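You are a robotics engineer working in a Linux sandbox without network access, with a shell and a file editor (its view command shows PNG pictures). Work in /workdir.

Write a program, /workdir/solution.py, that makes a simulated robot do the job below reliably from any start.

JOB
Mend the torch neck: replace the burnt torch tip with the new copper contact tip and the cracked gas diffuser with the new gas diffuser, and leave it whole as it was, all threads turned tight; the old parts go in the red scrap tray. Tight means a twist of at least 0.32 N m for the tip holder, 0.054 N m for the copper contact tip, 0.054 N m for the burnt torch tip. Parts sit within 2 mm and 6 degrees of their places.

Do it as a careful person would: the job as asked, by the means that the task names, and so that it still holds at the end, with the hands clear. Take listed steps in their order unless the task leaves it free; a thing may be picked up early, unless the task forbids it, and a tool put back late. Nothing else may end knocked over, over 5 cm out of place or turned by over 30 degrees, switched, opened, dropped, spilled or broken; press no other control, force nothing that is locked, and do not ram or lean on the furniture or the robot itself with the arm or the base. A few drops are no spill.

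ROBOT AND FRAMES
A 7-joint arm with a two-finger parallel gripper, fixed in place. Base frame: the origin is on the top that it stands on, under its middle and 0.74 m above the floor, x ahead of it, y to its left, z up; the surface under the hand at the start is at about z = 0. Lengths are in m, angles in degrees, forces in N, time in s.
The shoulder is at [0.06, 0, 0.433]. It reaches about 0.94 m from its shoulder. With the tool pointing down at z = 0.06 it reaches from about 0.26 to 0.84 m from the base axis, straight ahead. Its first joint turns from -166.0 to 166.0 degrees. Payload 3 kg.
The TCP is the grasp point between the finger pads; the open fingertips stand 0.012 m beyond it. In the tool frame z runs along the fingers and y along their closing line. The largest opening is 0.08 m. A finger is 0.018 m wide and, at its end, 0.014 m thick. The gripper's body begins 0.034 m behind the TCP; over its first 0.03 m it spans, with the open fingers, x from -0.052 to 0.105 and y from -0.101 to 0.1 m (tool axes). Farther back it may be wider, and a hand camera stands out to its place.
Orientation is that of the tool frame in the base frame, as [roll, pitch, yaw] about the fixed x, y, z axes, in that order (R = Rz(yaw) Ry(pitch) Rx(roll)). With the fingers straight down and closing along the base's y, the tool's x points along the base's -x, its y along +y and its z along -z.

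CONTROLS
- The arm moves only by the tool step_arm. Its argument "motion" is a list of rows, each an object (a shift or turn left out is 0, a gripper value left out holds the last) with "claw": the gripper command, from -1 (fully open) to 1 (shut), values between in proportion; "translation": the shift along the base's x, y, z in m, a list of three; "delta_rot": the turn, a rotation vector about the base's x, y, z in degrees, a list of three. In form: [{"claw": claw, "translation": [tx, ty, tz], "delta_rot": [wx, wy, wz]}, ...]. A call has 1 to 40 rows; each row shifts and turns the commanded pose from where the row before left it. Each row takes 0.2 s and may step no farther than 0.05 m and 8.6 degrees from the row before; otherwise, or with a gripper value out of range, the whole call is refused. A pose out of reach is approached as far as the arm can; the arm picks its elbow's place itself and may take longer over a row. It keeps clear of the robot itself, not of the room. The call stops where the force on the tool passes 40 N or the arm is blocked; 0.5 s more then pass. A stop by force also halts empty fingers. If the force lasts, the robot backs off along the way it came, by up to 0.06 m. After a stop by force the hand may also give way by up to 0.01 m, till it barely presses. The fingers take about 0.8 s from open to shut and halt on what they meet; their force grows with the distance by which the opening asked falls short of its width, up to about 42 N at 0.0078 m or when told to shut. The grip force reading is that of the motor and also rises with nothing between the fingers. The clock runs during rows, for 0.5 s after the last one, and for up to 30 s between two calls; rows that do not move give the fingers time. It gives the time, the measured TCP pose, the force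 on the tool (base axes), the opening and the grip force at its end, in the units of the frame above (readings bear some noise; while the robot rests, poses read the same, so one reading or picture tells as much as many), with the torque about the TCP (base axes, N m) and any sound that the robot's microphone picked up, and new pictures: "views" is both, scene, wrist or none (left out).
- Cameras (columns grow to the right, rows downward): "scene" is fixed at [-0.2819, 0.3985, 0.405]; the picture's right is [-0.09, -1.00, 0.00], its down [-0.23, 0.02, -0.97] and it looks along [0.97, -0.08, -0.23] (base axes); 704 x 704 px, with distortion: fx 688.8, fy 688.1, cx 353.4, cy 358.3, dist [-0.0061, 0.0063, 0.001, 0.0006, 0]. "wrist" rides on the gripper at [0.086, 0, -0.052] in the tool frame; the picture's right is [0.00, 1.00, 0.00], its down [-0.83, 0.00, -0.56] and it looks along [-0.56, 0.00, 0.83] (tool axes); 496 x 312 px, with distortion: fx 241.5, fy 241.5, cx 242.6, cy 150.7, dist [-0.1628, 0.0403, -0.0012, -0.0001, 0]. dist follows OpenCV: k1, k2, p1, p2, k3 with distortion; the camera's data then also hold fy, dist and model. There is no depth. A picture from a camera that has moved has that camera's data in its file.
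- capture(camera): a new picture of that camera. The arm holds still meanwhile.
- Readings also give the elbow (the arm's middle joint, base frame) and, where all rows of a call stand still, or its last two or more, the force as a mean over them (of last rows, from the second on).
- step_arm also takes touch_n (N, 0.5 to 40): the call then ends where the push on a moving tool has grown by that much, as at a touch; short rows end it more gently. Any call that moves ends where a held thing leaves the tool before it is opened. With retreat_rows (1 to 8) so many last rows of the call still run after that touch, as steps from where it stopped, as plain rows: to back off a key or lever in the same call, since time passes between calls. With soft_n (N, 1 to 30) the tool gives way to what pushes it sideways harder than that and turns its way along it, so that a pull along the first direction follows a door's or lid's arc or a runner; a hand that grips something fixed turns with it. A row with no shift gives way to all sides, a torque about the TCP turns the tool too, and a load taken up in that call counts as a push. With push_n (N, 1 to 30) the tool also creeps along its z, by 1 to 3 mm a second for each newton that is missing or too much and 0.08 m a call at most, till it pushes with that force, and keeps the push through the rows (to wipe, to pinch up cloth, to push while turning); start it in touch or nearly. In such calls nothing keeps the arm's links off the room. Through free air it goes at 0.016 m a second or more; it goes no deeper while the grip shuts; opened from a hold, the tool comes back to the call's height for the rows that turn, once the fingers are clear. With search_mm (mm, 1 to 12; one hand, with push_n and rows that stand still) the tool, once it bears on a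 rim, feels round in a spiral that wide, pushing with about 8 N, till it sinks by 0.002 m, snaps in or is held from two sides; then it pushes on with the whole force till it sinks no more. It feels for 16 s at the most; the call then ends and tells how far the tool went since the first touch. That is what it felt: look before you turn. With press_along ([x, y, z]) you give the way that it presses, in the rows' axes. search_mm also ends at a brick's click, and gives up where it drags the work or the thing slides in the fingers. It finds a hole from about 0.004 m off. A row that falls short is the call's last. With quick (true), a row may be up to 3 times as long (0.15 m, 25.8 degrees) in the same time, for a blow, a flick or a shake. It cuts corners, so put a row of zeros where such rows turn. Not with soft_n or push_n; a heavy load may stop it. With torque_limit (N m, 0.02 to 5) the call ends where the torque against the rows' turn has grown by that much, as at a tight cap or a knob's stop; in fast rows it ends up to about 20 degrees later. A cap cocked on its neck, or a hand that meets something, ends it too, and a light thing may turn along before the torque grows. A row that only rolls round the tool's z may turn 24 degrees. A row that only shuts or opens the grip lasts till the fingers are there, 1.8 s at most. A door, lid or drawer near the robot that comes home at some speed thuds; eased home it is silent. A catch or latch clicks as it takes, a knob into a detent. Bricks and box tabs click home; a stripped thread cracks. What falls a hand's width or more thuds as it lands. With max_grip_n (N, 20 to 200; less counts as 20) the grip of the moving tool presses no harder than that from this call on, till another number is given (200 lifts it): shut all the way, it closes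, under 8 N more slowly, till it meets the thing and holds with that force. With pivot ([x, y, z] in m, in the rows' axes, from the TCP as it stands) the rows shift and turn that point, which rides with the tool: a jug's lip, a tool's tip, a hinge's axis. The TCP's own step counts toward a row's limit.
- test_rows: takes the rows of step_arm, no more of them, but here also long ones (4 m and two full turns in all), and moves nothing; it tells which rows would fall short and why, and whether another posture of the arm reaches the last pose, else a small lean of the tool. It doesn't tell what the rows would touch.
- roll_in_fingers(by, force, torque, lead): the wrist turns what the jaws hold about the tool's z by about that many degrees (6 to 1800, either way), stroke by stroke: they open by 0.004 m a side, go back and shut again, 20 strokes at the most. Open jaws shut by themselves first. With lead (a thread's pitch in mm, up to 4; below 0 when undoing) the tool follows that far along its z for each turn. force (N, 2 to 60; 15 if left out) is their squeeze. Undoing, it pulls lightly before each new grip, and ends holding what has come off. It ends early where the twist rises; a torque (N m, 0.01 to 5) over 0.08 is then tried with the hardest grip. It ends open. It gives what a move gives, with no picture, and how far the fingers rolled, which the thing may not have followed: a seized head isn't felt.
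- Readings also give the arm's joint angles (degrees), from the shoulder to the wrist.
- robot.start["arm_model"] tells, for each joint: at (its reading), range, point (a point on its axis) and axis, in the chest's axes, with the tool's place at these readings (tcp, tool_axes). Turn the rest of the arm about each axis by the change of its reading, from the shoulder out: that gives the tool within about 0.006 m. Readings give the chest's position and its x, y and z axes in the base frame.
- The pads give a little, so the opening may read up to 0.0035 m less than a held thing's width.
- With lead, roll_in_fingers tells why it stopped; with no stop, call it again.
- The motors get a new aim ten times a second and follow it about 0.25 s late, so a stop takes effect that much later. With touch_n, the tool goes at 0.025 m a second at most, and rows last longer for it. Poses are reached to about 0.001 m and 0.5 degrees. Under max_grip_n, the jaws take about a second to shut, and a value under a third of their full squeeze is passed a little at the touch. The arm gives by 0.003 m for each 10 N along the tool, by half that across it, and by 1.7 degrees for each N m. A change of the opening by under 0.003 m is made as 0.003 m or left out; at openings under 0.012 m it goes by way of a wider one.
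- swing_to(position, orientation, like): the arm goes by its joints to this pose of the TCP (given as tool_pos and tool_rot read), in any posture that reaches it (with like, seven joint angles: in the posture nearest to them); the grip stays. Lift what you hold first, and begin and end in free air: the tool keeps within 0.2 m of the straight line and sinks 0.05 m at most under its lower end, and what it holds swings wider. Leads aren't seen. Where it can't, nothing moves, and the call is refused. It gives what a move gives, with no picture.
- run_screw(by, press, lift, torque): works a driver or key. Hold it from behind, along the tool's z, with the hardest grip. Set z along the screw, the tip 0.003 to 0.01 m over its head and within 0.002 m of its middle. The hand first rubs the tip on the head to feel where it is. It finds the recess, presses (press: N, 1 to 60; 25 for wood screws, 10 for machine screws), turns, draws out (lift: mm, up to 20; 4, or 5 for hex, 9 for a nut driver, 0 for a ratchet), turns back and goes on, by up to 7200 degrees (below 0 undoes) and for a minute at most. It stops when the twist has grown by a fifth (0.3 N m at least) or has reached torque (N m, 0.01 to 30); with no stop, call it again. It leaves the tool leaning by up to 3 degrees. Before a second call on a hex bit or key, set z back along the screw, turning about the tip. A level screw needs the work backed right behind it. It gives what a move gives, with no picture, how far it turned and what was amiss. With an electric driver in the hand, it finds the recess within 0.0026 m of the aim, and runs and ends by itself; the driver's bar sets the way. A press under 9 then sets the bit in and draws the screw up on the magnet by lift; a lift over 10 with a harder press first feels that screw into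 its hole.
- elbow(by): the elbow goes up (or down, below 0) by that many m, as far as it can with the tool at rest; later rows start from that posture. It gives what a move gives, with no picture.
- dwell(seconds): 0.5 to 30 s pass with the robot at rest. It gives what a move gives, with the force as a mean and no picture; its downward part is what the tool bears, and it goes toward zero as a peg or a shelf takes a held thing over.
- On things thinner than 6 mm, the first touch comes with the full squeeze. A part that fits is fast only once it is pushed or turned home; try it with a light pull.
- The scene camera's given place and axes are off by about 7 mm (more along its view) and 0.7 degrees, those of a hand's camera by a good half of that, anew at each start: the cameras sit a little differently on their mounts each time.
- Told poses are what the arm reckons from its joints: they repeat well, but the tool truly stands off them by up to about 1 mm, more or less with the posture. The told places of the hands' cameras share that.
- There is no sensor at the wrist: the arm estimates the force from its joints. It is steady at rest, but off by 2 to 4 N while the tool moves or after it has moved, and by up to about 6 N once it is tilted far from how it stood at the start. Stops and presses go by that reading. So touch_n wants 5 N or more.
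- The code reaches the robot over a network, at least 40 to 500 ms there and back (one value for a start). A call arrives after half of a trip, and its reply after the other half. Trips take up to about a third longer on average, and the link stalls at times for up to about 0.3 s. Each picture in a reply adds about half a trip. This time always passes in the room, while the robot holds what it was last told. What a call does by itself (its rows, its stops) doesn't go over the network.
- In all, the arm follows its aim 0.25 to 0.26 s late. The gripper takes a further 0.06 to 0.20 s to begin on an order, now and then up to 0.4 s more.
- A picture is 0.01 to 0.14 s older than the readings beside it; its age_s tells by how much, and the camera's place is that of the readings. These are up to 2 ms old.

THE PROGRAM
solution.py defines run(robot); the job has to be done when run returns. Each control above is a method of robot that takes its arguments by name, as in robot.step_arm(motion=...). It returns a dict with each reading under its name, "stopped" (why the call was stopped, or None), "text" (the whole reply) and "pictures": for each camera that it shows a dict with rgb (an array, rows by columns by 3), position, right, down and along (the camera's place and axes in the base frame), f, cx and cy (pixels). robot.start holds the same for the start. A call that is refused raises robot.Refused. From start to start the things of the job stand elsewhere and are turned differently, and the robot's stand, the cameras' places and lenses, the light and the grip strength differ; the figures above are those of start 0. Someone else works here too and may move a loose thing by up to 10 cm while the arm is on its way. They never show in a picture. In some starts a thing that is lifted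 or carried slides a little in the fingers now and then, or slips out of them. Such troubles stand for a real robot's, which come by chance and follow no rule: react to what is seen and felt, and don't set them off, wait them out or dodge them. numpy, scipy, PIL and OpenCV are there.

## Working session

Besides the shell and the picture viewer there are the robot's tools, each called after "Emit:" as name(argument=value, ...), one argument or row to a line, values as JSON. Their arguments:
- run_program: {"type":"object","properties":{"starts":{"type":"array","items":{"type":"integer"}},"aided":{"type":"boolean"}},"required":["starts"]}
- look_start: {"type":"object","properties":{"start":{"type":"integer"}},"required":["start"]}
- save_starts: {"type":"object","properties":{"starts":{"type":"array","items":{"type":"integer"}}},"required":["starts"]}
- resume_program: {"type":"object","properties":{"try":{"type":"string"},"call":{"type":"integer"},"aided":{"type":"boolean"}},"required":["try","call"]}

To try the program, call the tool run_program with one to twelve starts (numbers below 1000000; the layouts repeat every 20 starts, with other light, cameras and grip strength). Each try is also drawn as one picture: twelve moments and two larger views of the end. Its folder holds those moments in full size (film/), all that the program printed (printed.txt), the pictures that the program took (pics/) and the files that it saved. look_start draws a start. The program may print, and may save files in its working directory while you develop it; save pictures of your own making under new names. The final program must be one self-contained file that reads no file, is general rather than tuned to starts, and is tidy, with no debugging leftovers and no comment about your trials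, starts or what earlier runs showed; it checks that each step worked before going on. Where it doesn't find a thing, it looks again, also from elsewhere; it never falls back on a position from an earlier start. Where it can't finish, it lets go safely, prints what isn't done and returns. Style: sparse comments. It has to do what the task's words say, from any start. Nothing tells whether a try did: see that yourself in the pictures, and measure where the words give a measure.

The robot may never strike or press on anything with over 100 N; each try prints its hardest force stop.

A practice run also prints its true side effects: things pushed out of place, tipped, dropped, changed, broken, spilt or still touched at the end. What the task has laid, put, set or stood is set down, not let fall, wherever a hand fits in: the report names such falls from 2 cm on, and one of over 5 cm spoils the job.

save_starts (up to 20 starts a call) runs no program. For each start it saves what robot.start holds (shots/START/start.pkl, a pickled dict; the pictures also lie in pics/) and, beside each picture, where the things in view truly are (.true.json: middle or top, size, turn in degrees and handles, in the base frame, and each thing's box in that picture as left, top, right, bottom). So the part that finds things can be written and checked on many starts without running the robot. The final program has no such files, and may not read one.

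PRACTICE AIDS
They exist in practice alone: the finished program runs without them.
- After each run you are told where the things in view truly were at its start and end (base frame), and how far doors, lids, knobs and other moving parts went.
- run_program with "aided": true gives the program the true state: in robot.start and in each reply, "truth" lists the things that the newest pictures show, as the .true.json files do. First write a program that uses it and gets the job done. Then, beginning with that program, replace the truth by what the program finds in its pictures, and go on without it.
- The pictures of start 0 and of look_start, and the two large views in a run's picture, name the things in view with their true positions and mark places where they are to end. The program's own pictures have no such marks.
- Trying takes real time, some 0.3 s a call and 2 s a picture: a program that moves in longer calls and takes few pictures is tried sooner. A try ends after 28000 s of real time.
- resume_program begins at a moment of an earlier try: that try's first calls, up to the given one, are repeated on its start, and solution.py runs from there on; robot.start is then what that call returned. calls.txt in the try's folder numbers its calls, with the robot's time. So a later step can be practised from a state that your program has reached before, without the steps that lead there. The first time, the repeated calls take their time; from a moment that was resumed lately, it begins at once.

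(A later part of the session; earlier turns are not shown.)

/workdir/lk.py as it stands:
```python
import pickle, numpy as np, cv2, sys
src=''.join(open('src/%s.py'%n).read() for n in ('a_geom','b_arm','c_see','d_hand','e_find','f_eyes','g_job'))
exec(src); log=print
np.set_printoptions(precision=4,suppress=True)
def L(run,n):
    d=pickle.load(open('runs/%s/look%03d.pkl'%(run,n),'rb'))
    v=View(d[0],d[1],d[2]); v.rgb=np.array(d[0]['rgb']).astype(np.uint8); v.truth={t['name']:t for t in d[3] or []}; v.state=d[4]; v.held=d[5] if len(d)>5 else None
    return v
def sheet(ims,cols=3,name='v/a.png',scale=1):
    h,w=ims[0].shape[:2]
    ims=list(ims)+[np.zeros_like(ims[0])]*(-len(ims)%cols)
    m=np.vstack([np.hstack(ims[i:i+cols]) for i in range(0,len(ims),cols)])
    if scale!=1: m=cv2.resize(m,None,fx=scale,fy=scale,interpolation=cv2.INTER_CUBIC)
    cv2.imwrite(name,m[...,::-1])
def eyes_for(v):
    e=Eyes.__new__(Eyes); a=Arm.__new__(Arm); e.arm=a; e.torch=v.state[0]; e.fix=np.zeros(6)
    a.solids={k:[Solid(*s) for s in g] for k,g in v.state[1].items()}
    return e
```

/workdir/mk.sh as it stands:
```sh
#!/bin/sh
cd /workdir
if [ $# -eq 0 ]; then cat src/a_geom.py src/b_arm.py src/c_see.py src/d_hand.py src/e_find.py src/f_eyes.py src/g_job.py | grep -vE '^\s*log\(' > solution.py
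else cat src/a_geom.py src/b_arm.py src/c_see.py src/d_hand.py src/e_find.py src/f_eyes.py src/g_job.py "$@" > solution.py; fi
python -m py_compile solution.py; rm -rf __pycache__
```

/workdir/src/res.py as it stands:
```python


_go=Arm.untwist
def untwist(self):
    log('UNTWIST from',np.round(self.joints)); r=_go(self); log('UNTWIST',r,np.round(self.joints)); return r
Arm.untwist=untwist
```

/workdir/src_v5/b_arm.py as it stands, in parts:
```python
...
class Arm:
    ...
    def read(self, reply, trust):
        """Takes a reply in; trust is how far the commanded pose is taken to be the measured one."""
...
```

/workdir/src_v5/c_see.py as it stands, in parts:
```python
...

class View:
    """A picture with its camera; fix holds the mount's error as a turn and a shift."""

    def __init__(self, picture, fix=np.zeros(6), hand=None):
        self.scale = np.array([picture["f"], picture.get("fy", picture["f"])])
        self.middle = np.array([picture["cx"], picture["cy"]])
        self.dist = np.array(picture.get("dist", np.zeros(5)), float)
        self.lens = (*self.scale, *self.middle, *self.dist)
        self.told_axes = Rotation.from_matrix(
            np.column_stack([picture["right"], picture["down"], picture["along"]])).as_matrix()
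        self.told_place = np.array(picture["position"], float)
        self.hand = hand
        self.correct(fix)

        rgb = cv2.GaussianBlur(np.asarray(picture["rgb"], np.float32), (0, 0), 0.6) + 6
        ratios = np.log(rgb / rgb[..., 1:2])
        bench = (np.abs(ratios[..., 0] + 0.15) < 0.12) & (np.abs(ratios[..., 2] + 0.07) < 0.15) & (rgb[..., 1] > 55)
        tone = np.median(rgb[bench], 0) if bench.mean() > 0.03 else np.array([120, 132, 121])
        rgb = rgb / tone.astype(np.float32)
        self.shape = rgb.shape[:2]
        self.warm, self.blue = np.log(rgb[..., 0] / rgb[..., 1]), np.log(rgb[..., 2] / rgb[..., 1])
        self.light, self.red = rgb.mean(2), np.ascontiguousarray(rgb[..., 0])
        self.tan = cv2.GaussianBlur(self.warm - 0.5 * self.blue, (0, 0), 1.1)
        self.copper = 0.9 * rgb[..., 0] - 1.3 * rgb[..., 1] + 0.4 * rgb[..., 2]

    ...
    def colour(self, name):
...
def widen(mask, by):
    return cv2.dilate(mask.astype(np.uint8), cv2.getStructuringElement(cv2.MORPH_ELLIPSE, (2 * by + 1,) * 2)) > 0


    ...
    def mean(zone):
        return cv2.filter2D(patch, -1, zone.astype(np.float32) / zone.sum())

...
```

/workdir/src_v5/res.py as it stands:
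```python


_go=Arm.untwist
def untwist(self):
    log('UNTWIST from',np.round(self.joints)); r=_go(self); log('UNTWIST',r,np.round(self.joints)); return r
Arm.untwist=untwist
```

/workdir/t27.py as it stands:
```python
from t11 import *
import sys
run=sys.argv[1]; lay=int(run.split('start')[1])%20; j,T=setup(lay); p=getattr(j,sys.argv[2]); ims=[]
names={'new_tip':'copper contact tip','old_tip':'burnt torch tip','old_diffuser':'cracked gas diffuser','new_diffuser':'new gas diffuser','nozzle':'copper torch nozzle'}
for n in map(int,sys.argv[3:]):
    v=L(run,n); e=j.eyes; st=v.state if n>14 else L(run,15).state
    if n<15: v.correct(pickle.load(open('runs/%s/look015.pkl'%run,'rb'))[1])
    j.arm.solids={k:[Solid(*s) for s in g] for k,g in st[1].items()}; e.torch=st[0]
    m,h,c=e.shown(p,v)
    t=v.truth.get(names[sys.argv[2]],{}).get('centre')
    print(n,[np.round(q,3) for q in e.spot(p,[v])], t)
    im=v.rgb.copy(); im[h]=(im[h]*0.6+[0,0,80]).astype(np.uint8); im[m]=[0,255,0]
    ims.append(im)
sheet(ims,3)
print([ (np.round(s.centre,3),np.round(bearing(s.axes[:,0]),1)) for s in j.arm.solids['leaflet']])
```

```bash
cd /workdir && ls shots | tr '\n' ' '; cat > t28.py <<'E'
from lk import *
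import glob,os
from PIL import Image
rows=[]
for d in sorted(glob.glob('runs/0[23]*_start*')):
    f=sorted(glob.glob(d+'/pics/*_wrist.png'))
    if len(f)<8: continue
    s=int(d.split('start')[1])
    if s in [r[0] for r in rows]: continue
    im=np.array(Image.open(f[2]).convert('RGB')).astype(np.float32)
    rgb=cv2.GaussianBlur(im,(0,0),1.5)+6; r=np.log(rgb/rgb[...,1:2])
    ok=rgb[...,1]>55
    H,xe,ye=np.histogram2d(r[...,0][ok],r[...,2][ok],bins=[np.arange(-.5,.5,.01)]*2); H=cv2.GaussianBlur(H,(0,0),1.0)
    i,k=np.unravel_index(H.argmax(),H.shape)
    rows.append((s,xe[i]+.005,ye[k]+.005,np.median(rgb[...,1][ok&(abs(r[...,0]-xe[i])<.03)]),d))
rows.sort(key=lambda r:r[1])
print(len(rows)); print(' '.join('%d:%.2f,%.2f,%d'%r[:4] for r in rows))
ims=[np.array(Image.open(sorted(glob.glob(r[4]+'/pics/*_wrist.png'))[2]).convert('RGB')) for r in rows[:3]+rows[-3:]]
sheet(ims,3)
E
python t28.py
```

```text
0 1 10 1018 11 12 13 14 15 16 17 18 19 2 208 21 24 3 300 301 302 303 304 305 306 307 308 309 310 311 312 313 314 315 316 317 318 35 38 4 5 54 6 7 8 9 70
201:-0.15,-0.04,140 50:-0.13,-0.05,170 83:-0.13,-0.04,185 121:-0.13,-0.06,139 207:-0.13,-0.05,170 55:-0.12,-0.08,144 91:-0.12,-0.02,155 113:-0.12,-0.07,144 128:-0.12,-0.08,87 200:-0.12,-0.08,142 18:-0.11,-0.09,167 19:-0.11,-0.04,154 81:-0.11,-0.07,146 88:-0.11,-0.03,140 103:-0.11,-0.08,151 104:-0.11,-0.05,161 34:-0.10,-0.06,154 56:-0.10,-0.07,140 60:-0.10,-0.08,164 85:-0.10,-0.05,161 90:-0.10,-0.06,156 99:-0.10,-0.05,170 124:-0.10,-0.08,158 13:-0.09,-0.09,130 47:-0.09,-0.06,134 80:-0.09,-0.10,153 87:-0.09,-0.06,160 93:-0.09,-0.11,112 95:-0.09,-0.10,151 96:-0.09,-0.09,115 98:-0.09,-0.09,152 202:-0.09,-0.05,147 209:-0.09,-0.09,151 27:-0.08,-0.05,150 29:-0.08,-0.10,134 6:-0.08,-0.08,148 45:-0.08,-0.11,143 58:-0.08,-0.10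,155 38:-0.08,-0.10,149 82:-0.08,-0.08,163 86:-0.08,-0.11,134 92:-0.08,-0.05,157 101:-0.08,-0.07,138 108:-0.08,-0.10,132 141:-0.08,-0.08,155 144:-0.08,-0.05,140 203:-0.08,-0.07,158 205:-0.08,-0.08,162 40:-0.07,-0.09,156 42:-0.07,-0.08,161 49:-0.07,-0.09,150 62:-0.07,-0.06,154 64:-0.07,-0.08,169 97:-0.07,-0.07,173 106:-0.07,-0.11,142 112:-0.07,-0.09,146 116:-0.07,-0.08,150 206:-0.07,-0.10,149 8:-0.06,-0.11,145 63:-0.06,-0.12,112 78:-0.06,-0.12,129 94:-0.06,-0.10,185 132:-0.06,-0.08,136 137:-0.06,-0.09,155 30:-0.05,-0.12,166 31:-0.05,-0.09,157 16:-0.04,-0.10,148 204:-0.04,-0.06,158 89:-0.02,-0.11,132 208:-0.00,-0.14,139
```

```bash
cd /workdir && cat > t29.py <<'E'
import glob,os,pickle,numpy as np,cv2
from PIL import Image
P={}
for d in sorted(glob.glob('runs/0[23]*_start*')):
    f=sorted(glob.glob(d+'/pics/*_wrist.png')); s=int(d.split('start')[1])
    if len(f)<8 or (s in P and len(P[s])>=len(f)): continue
    P[s]=[(x,(cv2.GaussianBlur(np.array(Image.open(x).convert('RGB')).astype(np.float32),(0,0),0.6)+6)[::5,::5].astype(np.float16)) for x in f]
pickle.dump(P,open('/tmp/tones.pkl','wb')); print(sum(map(len,P.values())))
E
python t29.py; cat > t30.py <<'E'
import pickle,numpy as np,sys
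P=pickle.load(open('/tmp/tones.pkl','rb'))
def old(rgb):
    r=np.log(rgb/rgb[...,1:2]); b=(np.abs(r[...,0]+.15)<.12)&(np.abs(r[...,2]+.07)<.15)&(rgb[...,1]>55)
    return np.median(rgb[b],0) if b.mean()>.03 else np.array([120,132,121.])
def new(rgb):
    pixels=rgb.reshape(-1,3); tints=np.log(pixels[:,::2]/pixels[:,1:2])
    pale=(np.abs(tints+0.09).max(1)<0.19)&(pixels[:,1]>55)
    if pale.mean()<0.03: return np.array([120,132,121.])
    pixels,tints=pixels[pale],tints[pale]
    near=tints[:,0]<=np.percentile(tints[:,0],20)
    for _ in range(4): near=np.abs(tints-np.median(tints[near],0)).max(1)<0.06
    return np.median(pixels[near],0)
for name,f in (('old',old),('new',new)):
    bad=[];E=[]
    for s,pics in P.items():
        T=np.array([f(p.astype(np.float32)) for _,p in pics]); R=np.log(T[:,::2]/T[:,1:2])
        N=np.array([new(p.astype(np.float32)) for _,p in pics]); ref=np.median(np.log(N[:,::2]/N[:,1:2]),0)
        e=np.abs(R-ref).max(1); E+=list(e)
        bad+=[(round(float(x),3),pics[i][0][5:].replace('/pics','').replace('_wrist.png','')) for i,x in enumerate(e) if x>0.04]
    print(name,np.percentile(E,[50,90,99,100]).round(3),len(bad),sorted(bad)[::-1][:12])
D=[]
for s,pics in P.items():
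    if s in(208,89,204,16): continue
    for _,p in pics: p=p.astype(np.float32); D.append(np.log(new(p)/old(p)))
D=np.array(D); print('light change',np.percentile(D[:,1],[1,10,50,90,99]).round(3),'warm change',np.percentile(D[:,0]-D[:,1],[1,10,50,90,99]).round(3))
E
python t30.py
```

```text
3139
old [0.005 0.013 0.03  0.086] 28 [(0.086, '033_start208/082'), (0.086, '033_start208/078'), (0.086, '033_start208/075'), (0.086, '033_start208/070'), (0.086, '033_start208/066'), (0.086, '033_start208/064'), (0.086, '033_start208/060'), (0.086, '033_start208/058'), (0.086, '033_start208/055'), (0.086, '033_start208/053'), (0.086, '033_start208/050'), (0.086, '033_start208/047')]
new [0.005 0.012 0.021 0.029] 0 []
light change [-0.015 -0.004  0.001  0.01   0.027] warm change [-0.011 -0.004 -0.     0.001  0.004]
```

```bash
cd /workdir && python - <<'E'
def sub(f,a,b):
    s=open(f).read(); assert s.count(a)==1,(f,a,s.count(a)); open(f,'w').write(s.replace(a,b))
f='src/c_see.py'
sub(f,'''        ratios = np.log(rgb / rgb[..., 1:2])
        bench = (np.abs(ratios[..., 0] + 0.15) < 0.12) & (np.abs(ratios[..., 2] + 0.07) < 0.15) & (rgb[..., 1] > 55)
        tone = np.median(rgb[bench], 0) if bench.mean() > 0.03 else np.array([120, 132, 121])
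        rgb = rgb / tone.astype(np.float32)
''','''        rgb = rgb / bench_tone(rgb)
''')
sub(f,'''class View:
''','''def bench_tone(rgb):
    """The bench's colour in this picture's light: that of the least reddish of its pale stretches."""
    pixels = rgb[::3, ::3].reshape(-1, 3)
    tints = np.log(pixels[:, ::2] / pixels[:, 1:2])
    pale = (np.abs(tints + 0.09).max(1) < 0.19) & (pixels[:, 1] > 55)
    if pale.mean() < 0.03:
        return np.float32([120, 132, 121])
    pixels, tints = pixels[pale], tints[pale]
    near = tints[:, 0] <= np.percentile(tints[:, 0], 20)
    for _ in range(4):
        distances = np.abs(tints - np.median(tints[near], 0)).max(1)
        near = distances < distances.min() + 0.06
    return np.median(pixels[near], 0)


class View:
''')
E
./mk.sh
```

```text
(no output)
```

Emit:
save_starts(
  starts=[320,321,322,323,324,325,326,327,328,329,330,331,332,333,334,335,336,337,338,339],
)

```text
shots/320: start.pkl, pics/000_scene.true.json, pics/000_wrist.true.json
shots/321: start.pkl, pics/000_scene.true.json, pics/000_wrist.true.json
shots/322: start.pkl, pics/000_scene.true.json, pics/000_wrist.true.json
shots/323: start.pkl, pics/000_scene.true.json, pics/000_wrist.true.json
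shots/324: start.pkl, pics/000_scene.true.json, pics/000_wrist.true.json
shots/325: start.pkl, pics/000_scene.true.json, pics/000_wrist.true.json
shots/326: start.pkl, pics/000_scene.true.json, pics/000_wrist.true.json
shots/327: start.pkl, pics/000_scene.true.json, pics/000_wrist.true.json
shots/328: start.pkl, pics/000_scene.true.json, pics/000_wrist.true.json
shots/329: start.pkl, pics/000_scene.true.json, pics/000_wrist.true.json
shots/330: start.pkl, pics/000_scene.true.json, pics/000_wrist.true.json
shots/331: start.pkl, pics/000_scene.true.json, pics/000_wrist.true.json
shots/332: start.pkl, pics/000_scene.true.json, pics/000_wrist.true.json
shots/333: start.pkl, pics/000_scene.true.json, pics/000_wrist.true.json
shots/334: start.pkl, pics/000_scene.true.json, pics/000_wrist.true.json
shots/335: start.pkl, pics/000_scene.true.json, pics/000_wrist.true.json
shots/336: start.pkl, pics/000_scene.true.json, pics/000_wrist.true.json
shots/337: start.pkl, pics/000_scene.true.json, pics/000_wrist.true.json
shots/338: start.pkl, pics/000_scene.true.json, pics/000_wrist.true.json
shots/339: start.pkl, pics/000_scene.true.json, pics/000_wrist.true.json
```

Emit:
save_starts(
  starts=[340,341,342,343,344,345,346,347,348,349,350,351,352,353,354,355,356,357,358,359],
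)

```text
shots/340: start.pkl, pics/000_scene.true.json, pics/000_wrist.true.json
shots/341: start.pkl, pics/000_scene.true.json, pics/000_wrist.true.json
shots/342: start.pkl, pics/000_scene.true.json, pics/000_wrist.true.json
shots/343: start.pkl, pics/000_scene.true.json, pics/000_wrist.true.json
shots/344: start.pkl, pics/000_scene.true.json, pics/000_wrist.true.json
shots/345: start.pkl, pics/000_scene.true.json, pics/000_wrist.true.json
shots/346: start.pkl, pics/000_scene.true.json, pics/000_wrist.true.json
shots/347: start.pkl, pics/000_scene.true.json, pics/000_wrist.true.json
shots/348: start.pkl, pics/000_scene.true.json, pics/000_wrist.true.json
shots/349: start.pkl, pics/000_scene.true.json, pics/000_wrist.true.json
shots/350: start.pkl, pics/000_scene.true.json, pics/000_wrist.true.json
shots/351: start.pkl, pics/000_scene.true.json, pics/000_wrist.true.json
shots/352: start.pkl, pics/000_scene.true.json, pics/000_wrist.true.json
shots/353: start.pkl, pics/000_scene.true.json, pics/000_wrist.true.json
shots/354: start.pkl, pics/000_scene.true.json, pics/000_wrist.true.json
shots/355: start.pkl, pics/000_scene.true.json, pics/000_wrist.true.json
shots/356: start.pkl, pics/000_scene.true.json, pics/000_wrist.true.json
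shots/357: start.pkl, pics/000_scene.true.json, pics/000_wrist.true.json
shots/358: start.pkl, pics/000_scene.true.json, pics/000_wrist.true.json
shots/359: start.pkl, pics/000_scene.true.json, pics/000_wrist.true.json
```

Emit:
save_starts(
  starts=[360,361,362,363,364,365,366,367,368,369,370,371,372,373,374,375,376,377,378,379],
)

```text
shots/360: start.pkl, pics/000_scene.true.json, pics/000_wrist.true.json
shots/361: start.pkl, pics/000_scene.true.json, pics/000_wrist.true.json
shots/362: start.pkl, pics/000_scene.true.json, pics/000_wrist.true.json
shots/363: start.pkl, pics/000_scene.true.json, pics/000_wrist.true.json
shots/364: start.pkl, pics/000_scene.true.json, pics/000_wrist.true.json
shots/365: start.pkl, pics/000_scene.true.json, pics/000_wrist.true.json
shots/366: start.pkl, pics/000_scene.true.json, pics/000_wrist.true.json
shots/367: start.pkl, pics/000_scene.true.json, pics/000_wrist.true.json
shots/368: start.pkl, pics/000_scene.true.json, pics/000_wrist.true.json
shots/369: start.pkl, pics/000_scene.true.json, pics/000_wrist.true.json
shots/370: start.pkl, pics/000_scene.true.json, pics/000_wrist.true.json
shots/371: start.pkl, pics/000_scene.true.json, pics/000_wrist.true.json
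shots/372: start.pkl, pics/000_scene.true.json, pics/000_wrist.true.json
shots/373: start.pkl, pics/000_scene.true.json, pics/000_wrist.true.json
shots/374: start.pkl, pics/000_scene.true.json, pics/000_wrist.true.json
shots/375: start.pkl, pics/000_scene.true.json, pics/000_wrist.true.json
shots/376: start.pkl, pics/000_scene.true.json, pics/000_wrist.true.json
shots/377: start.pkl, pics/000_scene.true.json, pics/000_wrist.true.json
shots/378: start.pkl, pics/000_scene.true.json, pics/000_wrist.true.json
shots/379: start.pkl, pics/000_scene.true.json, pics/000_wrist.true.json
```

Emit:
save_starts(
  starts=[380,381,382,383,384,385,386,387,388,389,390,391,392,393,394,395,396,397,398,399],
)

```text
shots/380: start.pkl, pics/000_scene.true.json, pics/000_wrist.true.json
shots/381: start.pkl, pics/000_scene.true.json, pics/000_wrist.true.json
shots/382: start.pkl, pics/000_scene.true.json, pics/000_wrist.true.json
shots/383: start.pkl, pics/000_scene.true.json, pics/000_wrist.true.json
shots/384: start.pkl, pics/000_scene.true.json, pics/000_wrist.true.json
shots/385: start.pkl, pics/000_scene.true.json, pics/000_wrist.true.json
shots/386: start.pkl, pics/000_scene.true.json, pics/000_wrist.true.json
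shots/387: start.pkl, pics/000_scene.true.json, pics/000_wrist.true.json
shots/388: start.pkl, pics/000_scene.true.json, pics/000_wrist.true.json
shots/389: start.pkl, pics/000_scene.true.json, pics/000_wrist.true.json
shots/390: start.pkl, pics/000_scene.true.json, pics/000_wrist.true.json
shots/391: start.pkl, pics/000_scene.true.json, pics/000_wrist.true.json
shots/392: start.pkl, pics/000_scene.true.json, pics/000_wrist.true.json
shots/393: start.pkl, pics/000_scene.true.json, pics/000_wrist.true.json
shots/394: start.pkl, pics/000_scene.true.json, pics/000_wrist.true.json
shots/395: start.pkl, pics/000_scene.true.json, pics/000_wrist.true.json
shots/396: start.pkl, pics/000_scene.true.json, pics/000_wrist.true.json
shots/397: start.pkl, pics/000_scene.true.json, pics/000_wrist.true.json
shots/398: start.pkl, pics/000_scene.true.json, pics/000_wrist.true.json
shots/399: start.pkl, pics/000_scene.true.json, pics/000_wrist.true.json
```

```bash
cd /workdir && cat > t31.py <<'E'
from lk import *
import glob
rows=[]
for s in [208]+[s for s in range(300,400) if s!=319]:
    st=pickle.load(open('shots/%d/start.pkl'%s,'rb')); pic=st['pictures']['wrist']; raw=np.asarray(pic['rgb'],np.float32)
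    rgb=cv2.GaussianBlur(raw,(0,0),0.6)+6; t=bench_tone(rgb); v=View(pic); b=~widen(~v.colour('bench'),4)
    g=raw.mean(2); hp=g-cv2.GaussianBlur(g,(0,0),1.0)
    noise=1.48*np.median(np.abs(hp[b])) if b.any() else np.nan
    cn=1.48*np.median(np.abs((v.warm-cv2.GaussianBlur(v.warm,(0,0),3))[b])) if b.any() else np.nan
    low=g[215:]; gr=lambda sg:np.percentile(np.hypot(*np.gradient(cv2.GaussianBlur(low,(0,0),sg))),99)
    pad=np.percentile(low,2)
    rows.append((s,np.log(t[0]/t[1]),np.log(t[2]/t[1]),t[1],noise,cn*100,gr(0.5)/gr(2.0),pad,v.colour('bench').mean(),pic['f']))
R=np.array(rows)
for k,n in enumerate(['warm','blue','bright','noise','cnoise','sharp','pad','benchshare','f'],1):
    o=np.argsort(R[:,k]); print(n,'med %.2f |'%np.nanmedian(R[:,k]),' '.join('%d:%.2f'%(R[i,0],R[i,k]) for i in o[:4]),'...',' '.join('%d:%.2f'%(R[i,0],R[i,k]) for i in o[-4:]))
E
python t31.py
```

```text
warm med -0.11 | 389:-0.20 395:-0.19 362:-0.15 396:-0.15 ... 366:-0.06 307:-0.06 358:-0.05 208:-0.01
blue med -0.09 | 208:-0.15 304:-0.14 357:-0.14 324:-0.13 ... 303:-0.05 389:-0.04 322:-0.02 362:-0.01
bright med 139.93 | 353:103.67 385:113.38 354:114.62 338:122.67 ... 309:166.21 310:170.14 351:178.99 376:180.16
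noise med 0.92 | 360:0.53 357:0.53 393:0.56 208:0.56 ... 312:1.70 390:1.73 343:1.74 372:1.76
cnoise med 0.45 | 376:0.25 316:0.26 307:0.27 360:0.27 ... 372:0.81 302:0.84 382:0.85 343:0.93
sharp med 2.15 | 383:1.73 376:1.74 351:1.80 364:1.80 ... 390:2.88 366:2.94 347:3.00 348:3.27
pad med 16.67 | 361:11.33 347:11.67 348:12.00 389:12.00 ... 396:26.00 316:26.33 376:26.67 351:28.67
benchshare med 0.51 | 342:0.29 389:0.33 302:0.33 344:0.35 ... 306:0.71 386:0.71 356:0.73 354:0.73
f med 241.50 | 208:241.50 300:241.50 301:241.50 302:241.50 ... 396:241.50 397:241.50 398:241.50 399:241.50
```

```bash
cd /workdir && ./mk.sh src/dbg.py src/res.py
```

```text
(no output)
```

Emit:
run_program(
  starts=[208,389,395,362,353,376,351,383,343,372,348,304],
  aided=true,
)

```text
start 208: the program ran to its end; ended at 707 s after 224 calls; force stops 0; side effects: none; picture: runs/040_start208/film.png
truly, at the start (base frame, m): new gas diffuser middle [0.366, 0.268, 0.01], turned 31.0 degrees; copper contact tip middle [0.418, 0.557, 0.006], turned -20.0 degrees; copper torch nozzle middle [0.424, 0.353, 0.101], turned -135.0 degrees; scrap top [0.566, 0.509, 0.004], turned -135.0 degrees; red scrap tray middle [0.566, 0.509, 0.015], turned -135.0 degrees; torch leaflet middle [0.528, 0.167, 0.133], turned -146.0 degrees
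truly, at the end (base frame, m): copper contact tip middle [0.424, 0.353, 0.119], turned 115.0 degrees; copper torch nozzle middle [0.424, 0.354, 0.101], turned -57.0 degrees; burnt torch tip middle [0.564, 0.477, 0.023], turned 6.0 degrees; cracked gas diffuser middle [0.571, 0.542, 0.014], turned -145.0 degrees; scrap top [0.566, 0.509, 0.004], turned -135.0 degrees; torch leaflet middle [0.528, 0.167, 0.133], turned -146.0 degrees; red scrap tray middle [0.566, 0.509, 0.015], turned -135.0 degrees
The nozzle slipped from the fingers.
The torch neck is mended.

start 389: the program ran to its end; ended at 783 s after 266 calls; force stops 0; side effects: none; picture: runs/040_start389/film.png
truly, at the start (base frame, m): new gas diffuser middle [0.582, 0.573, 0.01], turned -89.0 degrees; copper contact tip middle [0.27, 0.589, 0.006], turned 176.0 degrees; copper torch nozzle middle [0.353, 0.495, 0.101], turned 45.0 degrees; burnt torch tip middle [0.353, 0.495, 0.119], turned 45.0 degrees; scrap top [0.212, 0.339, 0.004], turned 45.0 degrees
truly, at the end (base frame, m): copper contact tip middle [0.353, 0.495, 0.119], turned -34.0 degrees; copper torch nozzle middle [0.354, 0.495, 0.101], turned 91.0 degrees; burnt torch tip middle [0.21, 0.308, 0.023], turned -56.0 degrees; cracked gas diffuser middle [0.433, 0.274, 0.01], turned 95.0 degrees; scrap top [0.212, 0.339, 0.004], turned 45.0 degrees; red scrap tray middle [0.212, 0.339, 0.015], turned 45.0 degrees; torch leaflet middle [0.058, 0.601, 0.133], turned 52.0 degrees
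Going on, though the cracked diffuser was not found.
Not done: put the cracked diffuser in the scrap tray.

start 395: the program ran to its end; ended at 712 s after 241 calls; force stops 0; side effects: none; picture: runs/040_start395/film.png
truly, at the start (base frame, m): new gas diffuser middle [0.682, 0.202, 0.01], turned -35.0 degrees; copper contact tip middle [0.496, 0.186, 0.011], turned -139.0 degrees; copper torch nozzle middle [0.566, 0.212, 0.101], turned -135.0 degrees; scrap top [0.707, 0.368, 0.004], turned -135.0 degrees; torch leaflet middle [0.798, 0.064, 0.133], turned -143.0 degrees
truly, at the end (base frame, m): copper contact tip middle [0.566, 0.212, 0.119], turned 45.0 degrees; copper torch nozzle middle [0.566, 0.213, 0.101], turned -46.0 degrees; burnt torch tip middle [0.705, 0.337, 0.023], turned -35.0 degrees; cracked gas diffuser middle [0.711, 0.402, 0.014], turned -135.0 degrees; scrap top [0.708, 0.368, 0.004], turned -135.0 degrees; torch leaflet middle [0.798, 0.064, 0.133], turned -143.0 degrees; red scrap tray middle [0.708, 0.368, 0.015], turned -135.0 degrees
The torch neck is mended.

start 362: the program ran to its end; ended at 678 s after 217 calls; force stops 0; side effects: none; picture: runs/040_start362/film.png
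truly, at the start (base frame, m): new gas diffuser middle [0.43, 0.607, 0.01], turned -55.0 degrees; copper contact tip middle [0.503, 0.455, 0.006], turned 14.0 degrees; copper torch nozzle middle [0.354, 0.495, 0.101], turned 45.0 degrees; burnt torch tip middle [0.354, 0.495, 0.119], turned 45.0 degrees; scrap top [0.212, 0.339, 0.004], turned 45.0 degrees; red scrap tray middle [0.212, 0.339, 0.015], turned 45.0 degrees; torch leaflet middle [0.113, 0.694, 0.133], turned 49.0 degrees
truly, at the end (base frame, m): copper contact tip middle [0.354, 0.495, 0.119], turned -26.0 degrees; copper torch nozzle middle [0.353, 0.495, 0.101], turned 93.0 degrees; burnt torch tip middle [0.208, 0.308, 0.023], turned -55.0 degrees; cracked gas diffuser middle [0.215, 0.372, 0.014], turned 75.0 degrees; scrap top [0.212, 0.339, 0.004], turned 45.0 degrees; red scrap tray middle [0.212, 0.339, 0.015], turned 45.0 degrees; torch leaflet middle [0.113, 0.694, 0.133], turned 49.0 degrees
The torch neck is mended.

start 353: the program ran to its end; ended at 660 s after 221 calls; force stops 0; side effects: none; picture: runs/040_start353/film.png
truly, at the start (base frame, m): new gas diffuser middle [0.419, 0.299, 0.01], turned 44.0 degrees; copper contact tip middle [0.694, 0.163, 0.006], turned -143.0 degrees; copper torch nozzle middle [0.6, 0.1, 0.101], turned 180.0 degrees; scrap top [0.81, 0.11, 0.004], turned 180.0 degrees; torch leaflet middle [0.514, -0.134, 0.133], turned 170.0 degrees
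truly, at the end (base frame, m): copper contact tip middle [0.6, 0.1, 0.119], turned 109.0 degrees; copper torch nozzle middle [0.601, 0.1, 0.101], turned -99.0 degrees; burnt torch tip middle [0.787, 0.089, 0.023], turned -98.0 degrees; cracked gas diffuser middle [0.787, 0.138, 0.014], turned 149.0 degrees; scrap top [0.81, 0.11, 0.004], turned 180.0 degrees; torch leaflet middle [0.514, -0.134, 0.133], turned 170.0 degrees; red scrap tray middle [0.81, 0.11, 0.015], turned 180.0 degrees
The torch neck is mended.

start 376: the program ran to its end; ended at 659 s after 218 calls; force stops 0; side effects: none; picture: runs/040_start376/film.png
truly, at the start (base frame, m): new gas diffuser middle [0.319, 0.344, 0.01], turned -94.0 degrees; copper contact tip middle [0.249, 0.278, 0.006], turned -1.0 degrees; copper torch nozzle middle [0.2, 0.6, 0.101], turned -90.0 degrees; scrap top [0.19, 0.81, 0.004], turned -90.0 degrees
truly, at the end (base frame, m): copper contact tip middle [0.2, 0.6, 0.119], turned 163.0 degrees; copper torch nozzle middle [0.2, 0.6, 0.101], turned 0.0 degrees; burnt torch tip middle [0.172, 0.75, 0.01], turned -53.0 degrees; cracked gas diffuser middle [0.16, 0.785, 0.014], turned -148.0 degrees; scrap top [0.19, 0.804, 0.004], turned -90.0 degrees; torch leaflet middle [0.376, 0.705, 0.133], turned -95.0 degrees; red scrap tray middle [0.19, 0.804, 0.015], turned -90.0 degrees
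The torch neck is mended.

start 351: the program ran to its end; ended at 649 s after 228 calls; force stops 0; side effects: tn nozzle on the floor; picture: runs/040_start351/film.png
truly, at the start (base frame, m): new gas diffuser middle [0.755, 0.092, 0.01], turned -40.0 degrees; copper contact tip middle [0.487, -0.133, 0.006], turned 117.0 degrees; copper torch nozzle middle [0.55, 0.05, 0.101], turned 0.0 degrees; scrap top [0.34, 0.04, 0.004], turned 0.0 degrees
truly, at the end (base frame, m): neck insulator middle [0.55, 0.05, 0.07], turned 0.0 degrees; new gas diffuser middle [0.55, 0.05, 0.097], turned -39.0 degrees; tip holder middle [0.55, 0.05, 0.093], turned 0.0 degrees; copper contact tip middle [0.55, 0.05, 0.119], turned -83.0 degrees; burnt torch tip middle [0.313, 0.024, 0.023], turned -70.0 degrees; cracked gas diffuser middle [0.364, 0.06, 0.014], turned 10.0 degrees; scrap top [0.34, 0.04, 0.004], turned 0.0 degrees; torch leaflet middle [0.577, 0.339, 0.133], turned 1.0 degrees; red scrap tray middle [0.34, 0.04, 0.015], turned 0.0 degrees
The nozzle slipped from the fingers.
Stopping: the nozzle was not found.
Not done: press the nozzle back on.

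start 383: the program ran to its end; ended at 762 s after 272 calls; force stops 0; side effects: none; picture: runs/040_start383/film.png
truly, at the start (base frame, m): new gas diffuser middle [0.66, 0.126, 0.01], turned -106.0 degrees; copper contact tip middle [0.736, 0.335, 0.006], turned 48.0 degrees; copper torch nozzle middle [0.55, 0.1, 0.101], turned 0.0 degrees; burnt torch tip middle [0.55, 0.1, 0.119], turned 0.0 degrees; scrap top [0.34, 0.09, 0.004], turned 0.0 degrees; torch leaflet middle [0.437, 0.302, 0.133], turned 9.0 degrees; red scrap tray middle [0.34, 0.09, 0.015], turned 0.0 degrees
truly, at the end (base frame, m): copper contact tip middle [0.55, 0.1, 0.119], turned -90.0 degrees; copper torch nozzle middle [0.551, 0.1, 0.101], turned 100.0 degrees; burnt torch tip middle [0.316, 0.069, 0.023], turned 101.0 degrees; cracked gas diffuser middle [0.365, 0.109, 0.014], turned 149.0 degrees; scrap top [0.34, 0.09, 0.004], turned 0.0 degrees; torch leaflet middle [0.437, 0.302, 0.133], turned 9.0 degrees; red scrap tray middle [0.34, 0.09, 0.015], turned 0.0 degrees
The torch neck is mended.

start 343: the program ran to its end; ended at 779 s after 260 calls; force stops 0; side effects: none; picture: runs/040_start343/film.png
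truly, at the start (base frame, m): new gas diffuser middle [0.66, 0.126, 0.01], turned -106.0 degrees; copper contact tip middle [0.736, 0.335, 0.006], turned 48.0 degrees; copper torch nozzle middle [0.55, 0.1, 0.101], turned 0.0 degrees; burnt torch tip middle [0.55, 0.1, 0.119], turned 0.0 degrees; scrap top [0.34, 0.09, 0.004], turned 0.0 degrees; torch leaflet middle [0.437, 0.302, 0.133], turned 9.0 degrees; red scrap tray middle [0.34, 0.09, 0.015], turned 0.0 degrees
truly, at the end (base frame, m): copper contact tip middle [0.55, 0.1, 0.119], turned -52.0 degrees; copper torch nozzle middle [0.551, 0.099, 0.101], turned 60.0 degrees; burnt torch tip middle [0.317, 0.072, 0.023], turned 102.0 degrees; cracked gas diffuser middle [0.366, 0.11, 0.014], turned 150.0 degrees; scrap top [0.34, 0.09, 0.004], turned 0.0 degrees; torch leaflet middle [0.437, 0.302, 0.133], turned 9.0 degrees; red scrap tray middle [0.34, 0.09, 0.015], turned 0.0 degrees
The torch neck is mended.

start 372: the program ran to its end; ended at 757 s after 259 calls; force stops 0; side effects: none; picture: runs/040_start372/film.png
truly, at the start (base frame, m): new gas diffuser middle [0.656, 0.109, 0.01], turned -66.0 degrees; copper contact tip middle [0.622, 0.217, 0.006], turned 43.0 degrees; copper torch nozzle middle [0.55, 0.1, 0.101], turned 0.0 degrees; scrap top [0.34, 0.09, 0.004], turned 0.0 degrees; torch leaflet middle [0.531, 0.358, 0.133], turned 2.0 degrees; red scrap tray middle [0.34, 0.09, 0.015], turned 0.0 degrees
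truly, at the end (base frame, m): copper contact tip middle [0.55, 0.1, 0.119], turned -61.0 degrees; copper torch nozzle middle [0.551, 0.1, 0.101], turned 100.0 degrees; burnt torch tip middle [0.316, 0.069, 0.023], turned 111.0 degrees; cracked gas diffuser middle [0.366, 0.11, 0.014], turned -21.0 degrees; scrap top [0.34, 0.09, 0.004], turned 0.0 degrees; torch leaflet middle [0.531, 0.358, 0.133], turned 2.0 degrees; red scrap tray middle [0.34, 0.09, 0.015], turned 0.0 degrees
The new diffuser slipped from the fingers.
The torch neck is mended.

start 348: the program ran to its end; ended at 635 s after 220 calls; force stops 0; side effects: none; picture: runs/040_start348/film.png
truly, at the start (base frame, m): new gas diffuser middle [0.366, 0.268, 0.01], turned 31.0 degrees; copper contact tip middle [0.418, 0.557, 0.006], turned -20.0 degrees; copper torch nozzle middle [0.424, 0.353, 0.101], turned -135.0 degrees; burnt torch tip middle [0.424, 0.353, 0.119], turned -135.0 degrees; scrap top [0.566, 0.509, 0.004], turned -135.0 degrees; torch leaflet middle [0.528, 0.167, 0.133], turned -146.0 degrees
truly, at the end (base frame, m): copper contact tip middle [0.424, 0.353, 0.119], turned 119.0 degrees; copper torch nozzle middle [0.425, 0.354, 0.101], turned -45.0 degrees; burnt torch tip middle [0.564, 0.477, 0.023], turned -54.0 degrees; cracked gas diffuser middle [0.57, 0.543, 0.014], turned -145.0 degrees; scrap top [0.566, 0.51, 0.004], turned -135.0 degrees; torch leaflet middle [0.528, 0.167, 0.133], turned -146.0 degrees; red scrap tray middle [0.566, 0.51, 0.015], turned -135.0 degrees
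The torch neck is mended.

start 304: the program ran to its end; ended at 425 s after 172 calls; force stops 0; side effects: none; picture: runs/040_start304/film.png
truly, at the start (base frame, m): new gas diffuser middle [0.746, 0.023, 0.01], turned -164.0 degrees; copper contact tip middle [0.792, 0.283, 0.006], turned 98.0 degrees; copper torch nozzle middle [0.55, 0.15, 0.101], turned 0.0 degrees; scrap top [0.34, 0.14, 0.004], turned 0.0 degrees; torch leaflet middle [0.521, 0.352, 0.133], turned 5.0 degrees; red scrap tray middle [0.34, 0.14, 0.015], turned 0.0 degrees
truly, at the end (base frame, m): neck insulator middle [0.55, 0.15, 0.07], turned 0.0 degrees; new gas diffuser middle [0.55, 0.15, 0.097], turned -165.0 degrees; tip holder middle [0.55, 0.15, 0.093], turned 0.0 degrees; copper contact tip middle [0.747, 0.345, 0.006], turned -171.0 degrees; copper torch nozzle middle [0.47, -0.051, 0.039], turned 50.0 degrees; burnt torch tip middle [0.315, 0.119, 0.023], turned 119.0 degrees; cracked gas diffuser middle [0.366, 0.157, 0.014], turned 170.0 degrees; scrap top [0.34, 0.14, 0.004], turned 0.0 degrees; red scrap tray middle [0.34, 0.14, 0.015], turned 0.0 degrees; torch leaflet middle [0.521, 0.352, 0.133], turned 5.0 degrees
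Stopping: the new tip was not found.
Not done: screw the new tip in; press the nozzle back on.
```

```bash
cd /workdir; ./sm.sh runs/040_start{389,351,304,376} | cut -c1-520; f=runs/040_start389/log.txt; n=$(grep -n 'TRUE odif' $f | sed -n 3p | cut -d: -f1); sed -n "$n,\$p" $f | grep -E 'odif|tray|put_down|release|measure|look |====' | cut -c1-150 | head -42
```

```text
040_start389 cal 10 0.18 #remove_n #scrap -900 -620 tray 0.85 #scrap tray 0.45 tray 0.41 meas-NO/1 meas-NO/1 meas-NO/1 #tighten_ 149T 
 fit_diff meas/1 st 0.1 m -0.0 a -0.0 f 0.7 #fit_tip meas/1 st 0.6 m 1.6 a 1.6 900 544T 2T f 0.8 #fit_nozz meas/1 st 0.1 m 6.4 a 6.4 f 0.5
040_start351 cal 10 0.25 #remove_n SLIDE NOZ [0.3, -0.3, 3.5] #scrap -900 -610 tray 0.78 #scrap tray 1.02 #tighten_ 43T 
 fit_diff meas/1 st 0.3 m -0.3 a -0.3 f 1.2 #fit_tip meas/1 st 0.1 m 0.4 a 0.4 900 590T 18T f 1.2 #fit_nozz meas/1 st 0.1 !thud.195 SLIDE NOZ [0.8, 32.6, 156.7] **DROPPED nozzle **STOP Traceback (most recent call last):
040_start304 cal 10 0.18 #remove_n #scrap -900 -620 tray 0.89 #scrap SLIDE odif [1.7, -0.5, 8.0] tray 1.01 #tighten_ 42T 
 fit_diff meas/1 st 0.9 m 0.7 a 0.7 f 0.5 #fit_tip meas-NO/1 meas-NO/1 meas-NO/1 meas-NO/1 **UNTWIST from [ 64.  20.  24. 148. 106. -23. -43.] **UNTWIST False [ 64.  20.  24. 148. 106. -23. -43.] **UNTWIST from [ 64.  20.  24. 148. 106. -23. -43.] **UNTWIST False [ 64.  20.  24. 148. 106. -23. -43.] **STOP Traceback (most recent call last):
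040_start376 cal 10 0.27 #remove_n #scrap -900 -570 tray 0.93 #scrap tray 1.08 #tighten_ 12T 
 fit_diff meas/1 st 0.4 m -0.2 a -0.2 f 0.8 #fit_tip meas/1 st 0.6 m 0.8 a 0.8 900 541T 2T f 1.1 #fit_nozz meas/1 st 0.5 m 7.3 a 7.3 f 0.9sed: -e expression #1, char 1: unknown command: ','
```

```bash
cd /workdir && f=runs/040_start351/log.txt; n=$(grep -n 'DROPPED' $f | cut -d: -f1); sed -n "$((n-8)),$((n+5))p" $f | cut -c1-200; f=runs/040_start304/log.txt; n=$(grep -n '== fit_tip' $f | cut -d: -f1); tail -n +$n $f | grep -E 'TRUE|look |measure|UNTW' | cut -c1-110 | head -30
```

```text
  .191 ke>close_on>descend>settle t 585.4 [0.6924, -0.1092, 0.0576] [180, 0, 90] F [-0.2, 3.0, 1.7] w 0.0408
  .192 ount>take>close_on>descend t 587.1 [0.693, -0.1091, 0.0525] [-180, 0, 90] F [-1.8, 3.6, 2.9] w 0.0408
  .193 e>mount>take>close_on>shut t 588.9 [0.693, -0.1091, 0.0525] [-180, 0, 90] F [-1.9, 3.6, 2.9] w 0.027
     TRUE NOZ [0.693, -0.109, 0.039] yaw 60.0 tilt 0
  .194 fit_nozzle>mount>take>move t 590.7 [0.6929, -0.1096, 0.1042] [-180, 0, 90] F [-1.3, 0.9, 0.7] w 0.027
     TRUE NOZ [0.693, -0.109, 0.091] yaw 60.0 tilt 0 inhand err [0.6 0.2 0.2]
  .195 reached><lambda>>go>travel t 594.0 [0.6382, -0.0476, 0.2098] [-180, 0, 98] F [-0.4, 1.5, 0.7] w 0.0 heard: thud stopped in row 13: the held thing left the tool
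     TRUE NOZ [0.67, -0.042, 0.04] yaw 72.0 tilt 39 inhand err [  0.8  32.6 156.7]
DROPPED nozzle
  .197 clear_hand t 604.8 [0.6378, -0.0476, 0.2499] [-180, 0, 97] F [0.2, 1.9, 2.9] w 0.0
     TRUE NOZ [0.805, -0.365, -0.726] yaw -7.0 tilt 90
  .198 take>locate>spread>open_to t 606.5 [0.6379, -0.0476, 0.2499] [-180, 0, 97] F [-0.1, 1.8, 2.8] w 0.0702
  .199 reached><lambda>>go>travel t 608.4 [0.6333, -0.0199, 0.2114] [180, -15, 100] F [-0.7, 1.4, 1.1] w 0.0702
     TRUE tip holder [0.55, 0.05, 0.093] yaw 0.0 tilt 0
     TRUE TIP [0.747, 0.345, 0.006] yaw -171.0 tilt 90
  look 23 [23, 71, -12, 66, 60, 44, 75]
  look 24 [28, 81, -18, 43, 20, 59, 94]
 > measure new tip False [0.7921 0.2811 0.0124] [0. 0. 1.] end True 14.5s
     TRUE tip holder [0.55, 0.15, 0.093] yaw 0.0 tilt 0
  look 25 [26, 61, -11, 58, 27, 62, 88]
  look 26 [10, 74, 19, 49, -4, 62, -101]
  look 27 [16, 70, 14, 45, -15, 66, -113]
 > measure new tip False [0.7921 0.2811 0.0124] [0. 0. 1.] end True 11.9s
  look 28 [23, 61, -2, 61, -34, 49, -97]
  look 29 [12, 40, 4, 95, -25, 38, -106]
  look 30 [11, 74, 18, 48, -3, 62, -103]
  look 31 [17, 70, 13, 45, -13, 66, -114]
 > measure new tip False [0.7921 0.2811 0.0124] [0. 0. 1.] end True 10.5s
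  look 32 [-6, 25, 16, 125, -12, 32, -122]
  look 33 [-2, 30, 3, 114, -25, 26, -118]
  look 34 [10, 72, 18, 52, -3, 60, -102]
  look 35 [15, 68, 14, 50, -14, 63, -113]
 > measure new tip False [0.7921 0.2811 0.0124] [0. 0. 1.] end True 7.5s
  look 36 [-11, 45, 6, 89, -20, 36, -132]
  look 37 [-2, 10, -7, 149, -40, 11, -110]
  look 38 [16, -4, 11, 166, 53, 16, 76]
  look 39 [64, 20, 24, 148, 106, -23, -43]
UNTWIST from [ 64.  20.  24. 148. 106. -23. -43.]
UNTWIST False [ 64.  20.  24. 148. 106. -23. -43.]
UNTWIST from [ 64.  20.  24. 148. 106. -23. -43.]
UNTWIST False [ 64.  20.  24. 148. 106. -23. -43.]
```

```bash
cd /workdir && f=runs/040_start389/log.txt; n=$(grep -n '===== scrap' $f | sed -n 2p | cut -d: -f1); tail -n +$n $f | grep -vE 'elbow|<lambda>>go' | cut -c1-170 | head -36; python t27.py 040_start304 new_tip 23 24 25 26 27 28
```

```text
===== scrap
  .71 ached>reach>spread>open_to t 232.1 [0.206, 0.3759, 0.0966] [-180, -30, -80] F [0.3, -0.6, 1.2] w 0.0349
  .72 st_reached>reach>go>travel t 234.9 [0.3539, 0.4953, 0.1324] [-180, 0, -75] F [0.4, -0.5, 1.0] w 0.0349
 > hover cracked diffuser off [ 0.    -0.     0.004] along [ 0.  0. -1.] open 0.035 2.7s
  .73 _on_torch>close_on>descend t 236.8 [0.3543, 0.4941, 0.1062] [180, 0, -75] F [0.8, 0.3, 0.7] w 0.0349
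  .74 ch>close_on>descend>settle t 237.7 [0.3535, 0.4948, 0.1062] [180, 0, -75] F [0.1, 0.3, 0.5] w 0.0349
  .75 _on_torch>close_on>descend t 239.5 [0.3538, 0.4942, 0.1005] [-180, 0, -75] F [0.4, -1.2, 1.4] w 0.0349
  .76 rip_on_torch>close_on>shut t 241.8 [0.3538, 0.4942, 0.1006] [-180, 0, -75] F [1.4, -0.9, 1.2] w 0.0122
  .77 ch>close_on>let_go>open_to t 243.1 [0.3538, 0.4942, 0.1005] [-180, 0, -75] F [1.0, -1.0, 1.0] w 0.0353
  .78 torch>close_on>let_go>move t 244.6 [0.3537, 0.494, 0.1318] [-180, 0, -75] F [1.1, 0.0, 1.0] w 0.0353
  look 17 [62, 31, 10, 132, -26, 48, -6]
tray 33637 0.9382 0.0
in tray cracked diffuser [0.2096 0.3052 0.0145] 0.4498
  look 18 [62, 31, 10, 132, -26, 48, -6]
tray 33828 0.9433 0.0
in tray cracked diffuser [0.2102 0.3046 0.0145] 0.4098
  .83 take>locate>spread>open_to t 250.8 [0.2064, 0.3765, 0.0971] [-180, -30, -80] F [-0.1, -1.2, 0.9] w 0.0702
     TRUE tip holder [0.353, 0.495, 0.093] yaw 45.0 tilt 0
  look 19 [49, 26, 11, 116, -19, 52, -27]
  look 20 [49, 26, 11, 117, -19, 51, -27]
  look 21 [54, 58, 8, 60, -17, 75, -34]
  look 22 [63, 44, 12, 84, -17, 66, -18]
  look 23 [40, 39, 7, 93, -19, 58, -42]
  look 24 [40, 33, 20, 149, 54, 5, -157]
  look 25 [67, 29, 3, 152, 57, -2, -107]
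 > measure cracked diffuser False None [0. 0. 1.] end True 8.7s
  look 26 [102, 13, -30, 140, -20, 51, -32]
  look 27 [72, 17, -30, 139, -16, 26, -83]
  look 28 [31, 36, 3, 127, 13, 31, -159]
  look 29 [33, 37, 2, 124, -5, 34, -180]
 > measure cracked diffuser False None [0. 0. 1.] end True 8.7s
  look 30 [73, 19, 1, 134, -31, 17, -117]
  look 31 [80, 67, -1, 45, -15, 65, -94]
  look 32 [38, 54, -2, 72, -11, 43, -135]
  look 33 [24, 1, 15, 166, 33, 23, -153]
  look 34 [70, 38, -9, 126, 20, 17, -57]
23 [] [0.747, 0.345, 0.006]
24 [] [0.747, 0.345, 0.006]
25 [array([0.751, 0.343, 0.012])] [0.747, 0.345, 0.006]
26 [] [0.747, 0.345, 0.006]
27 [] [0.747, 0.345, 0.006]
28 [] [0.747, 0.345, 0.006]
[(array([0.521, 0.373, 0.107]), np.float64(4.1)), (array([0.518, 0.414, 0.1  ]), np.float64(4.1))]
```

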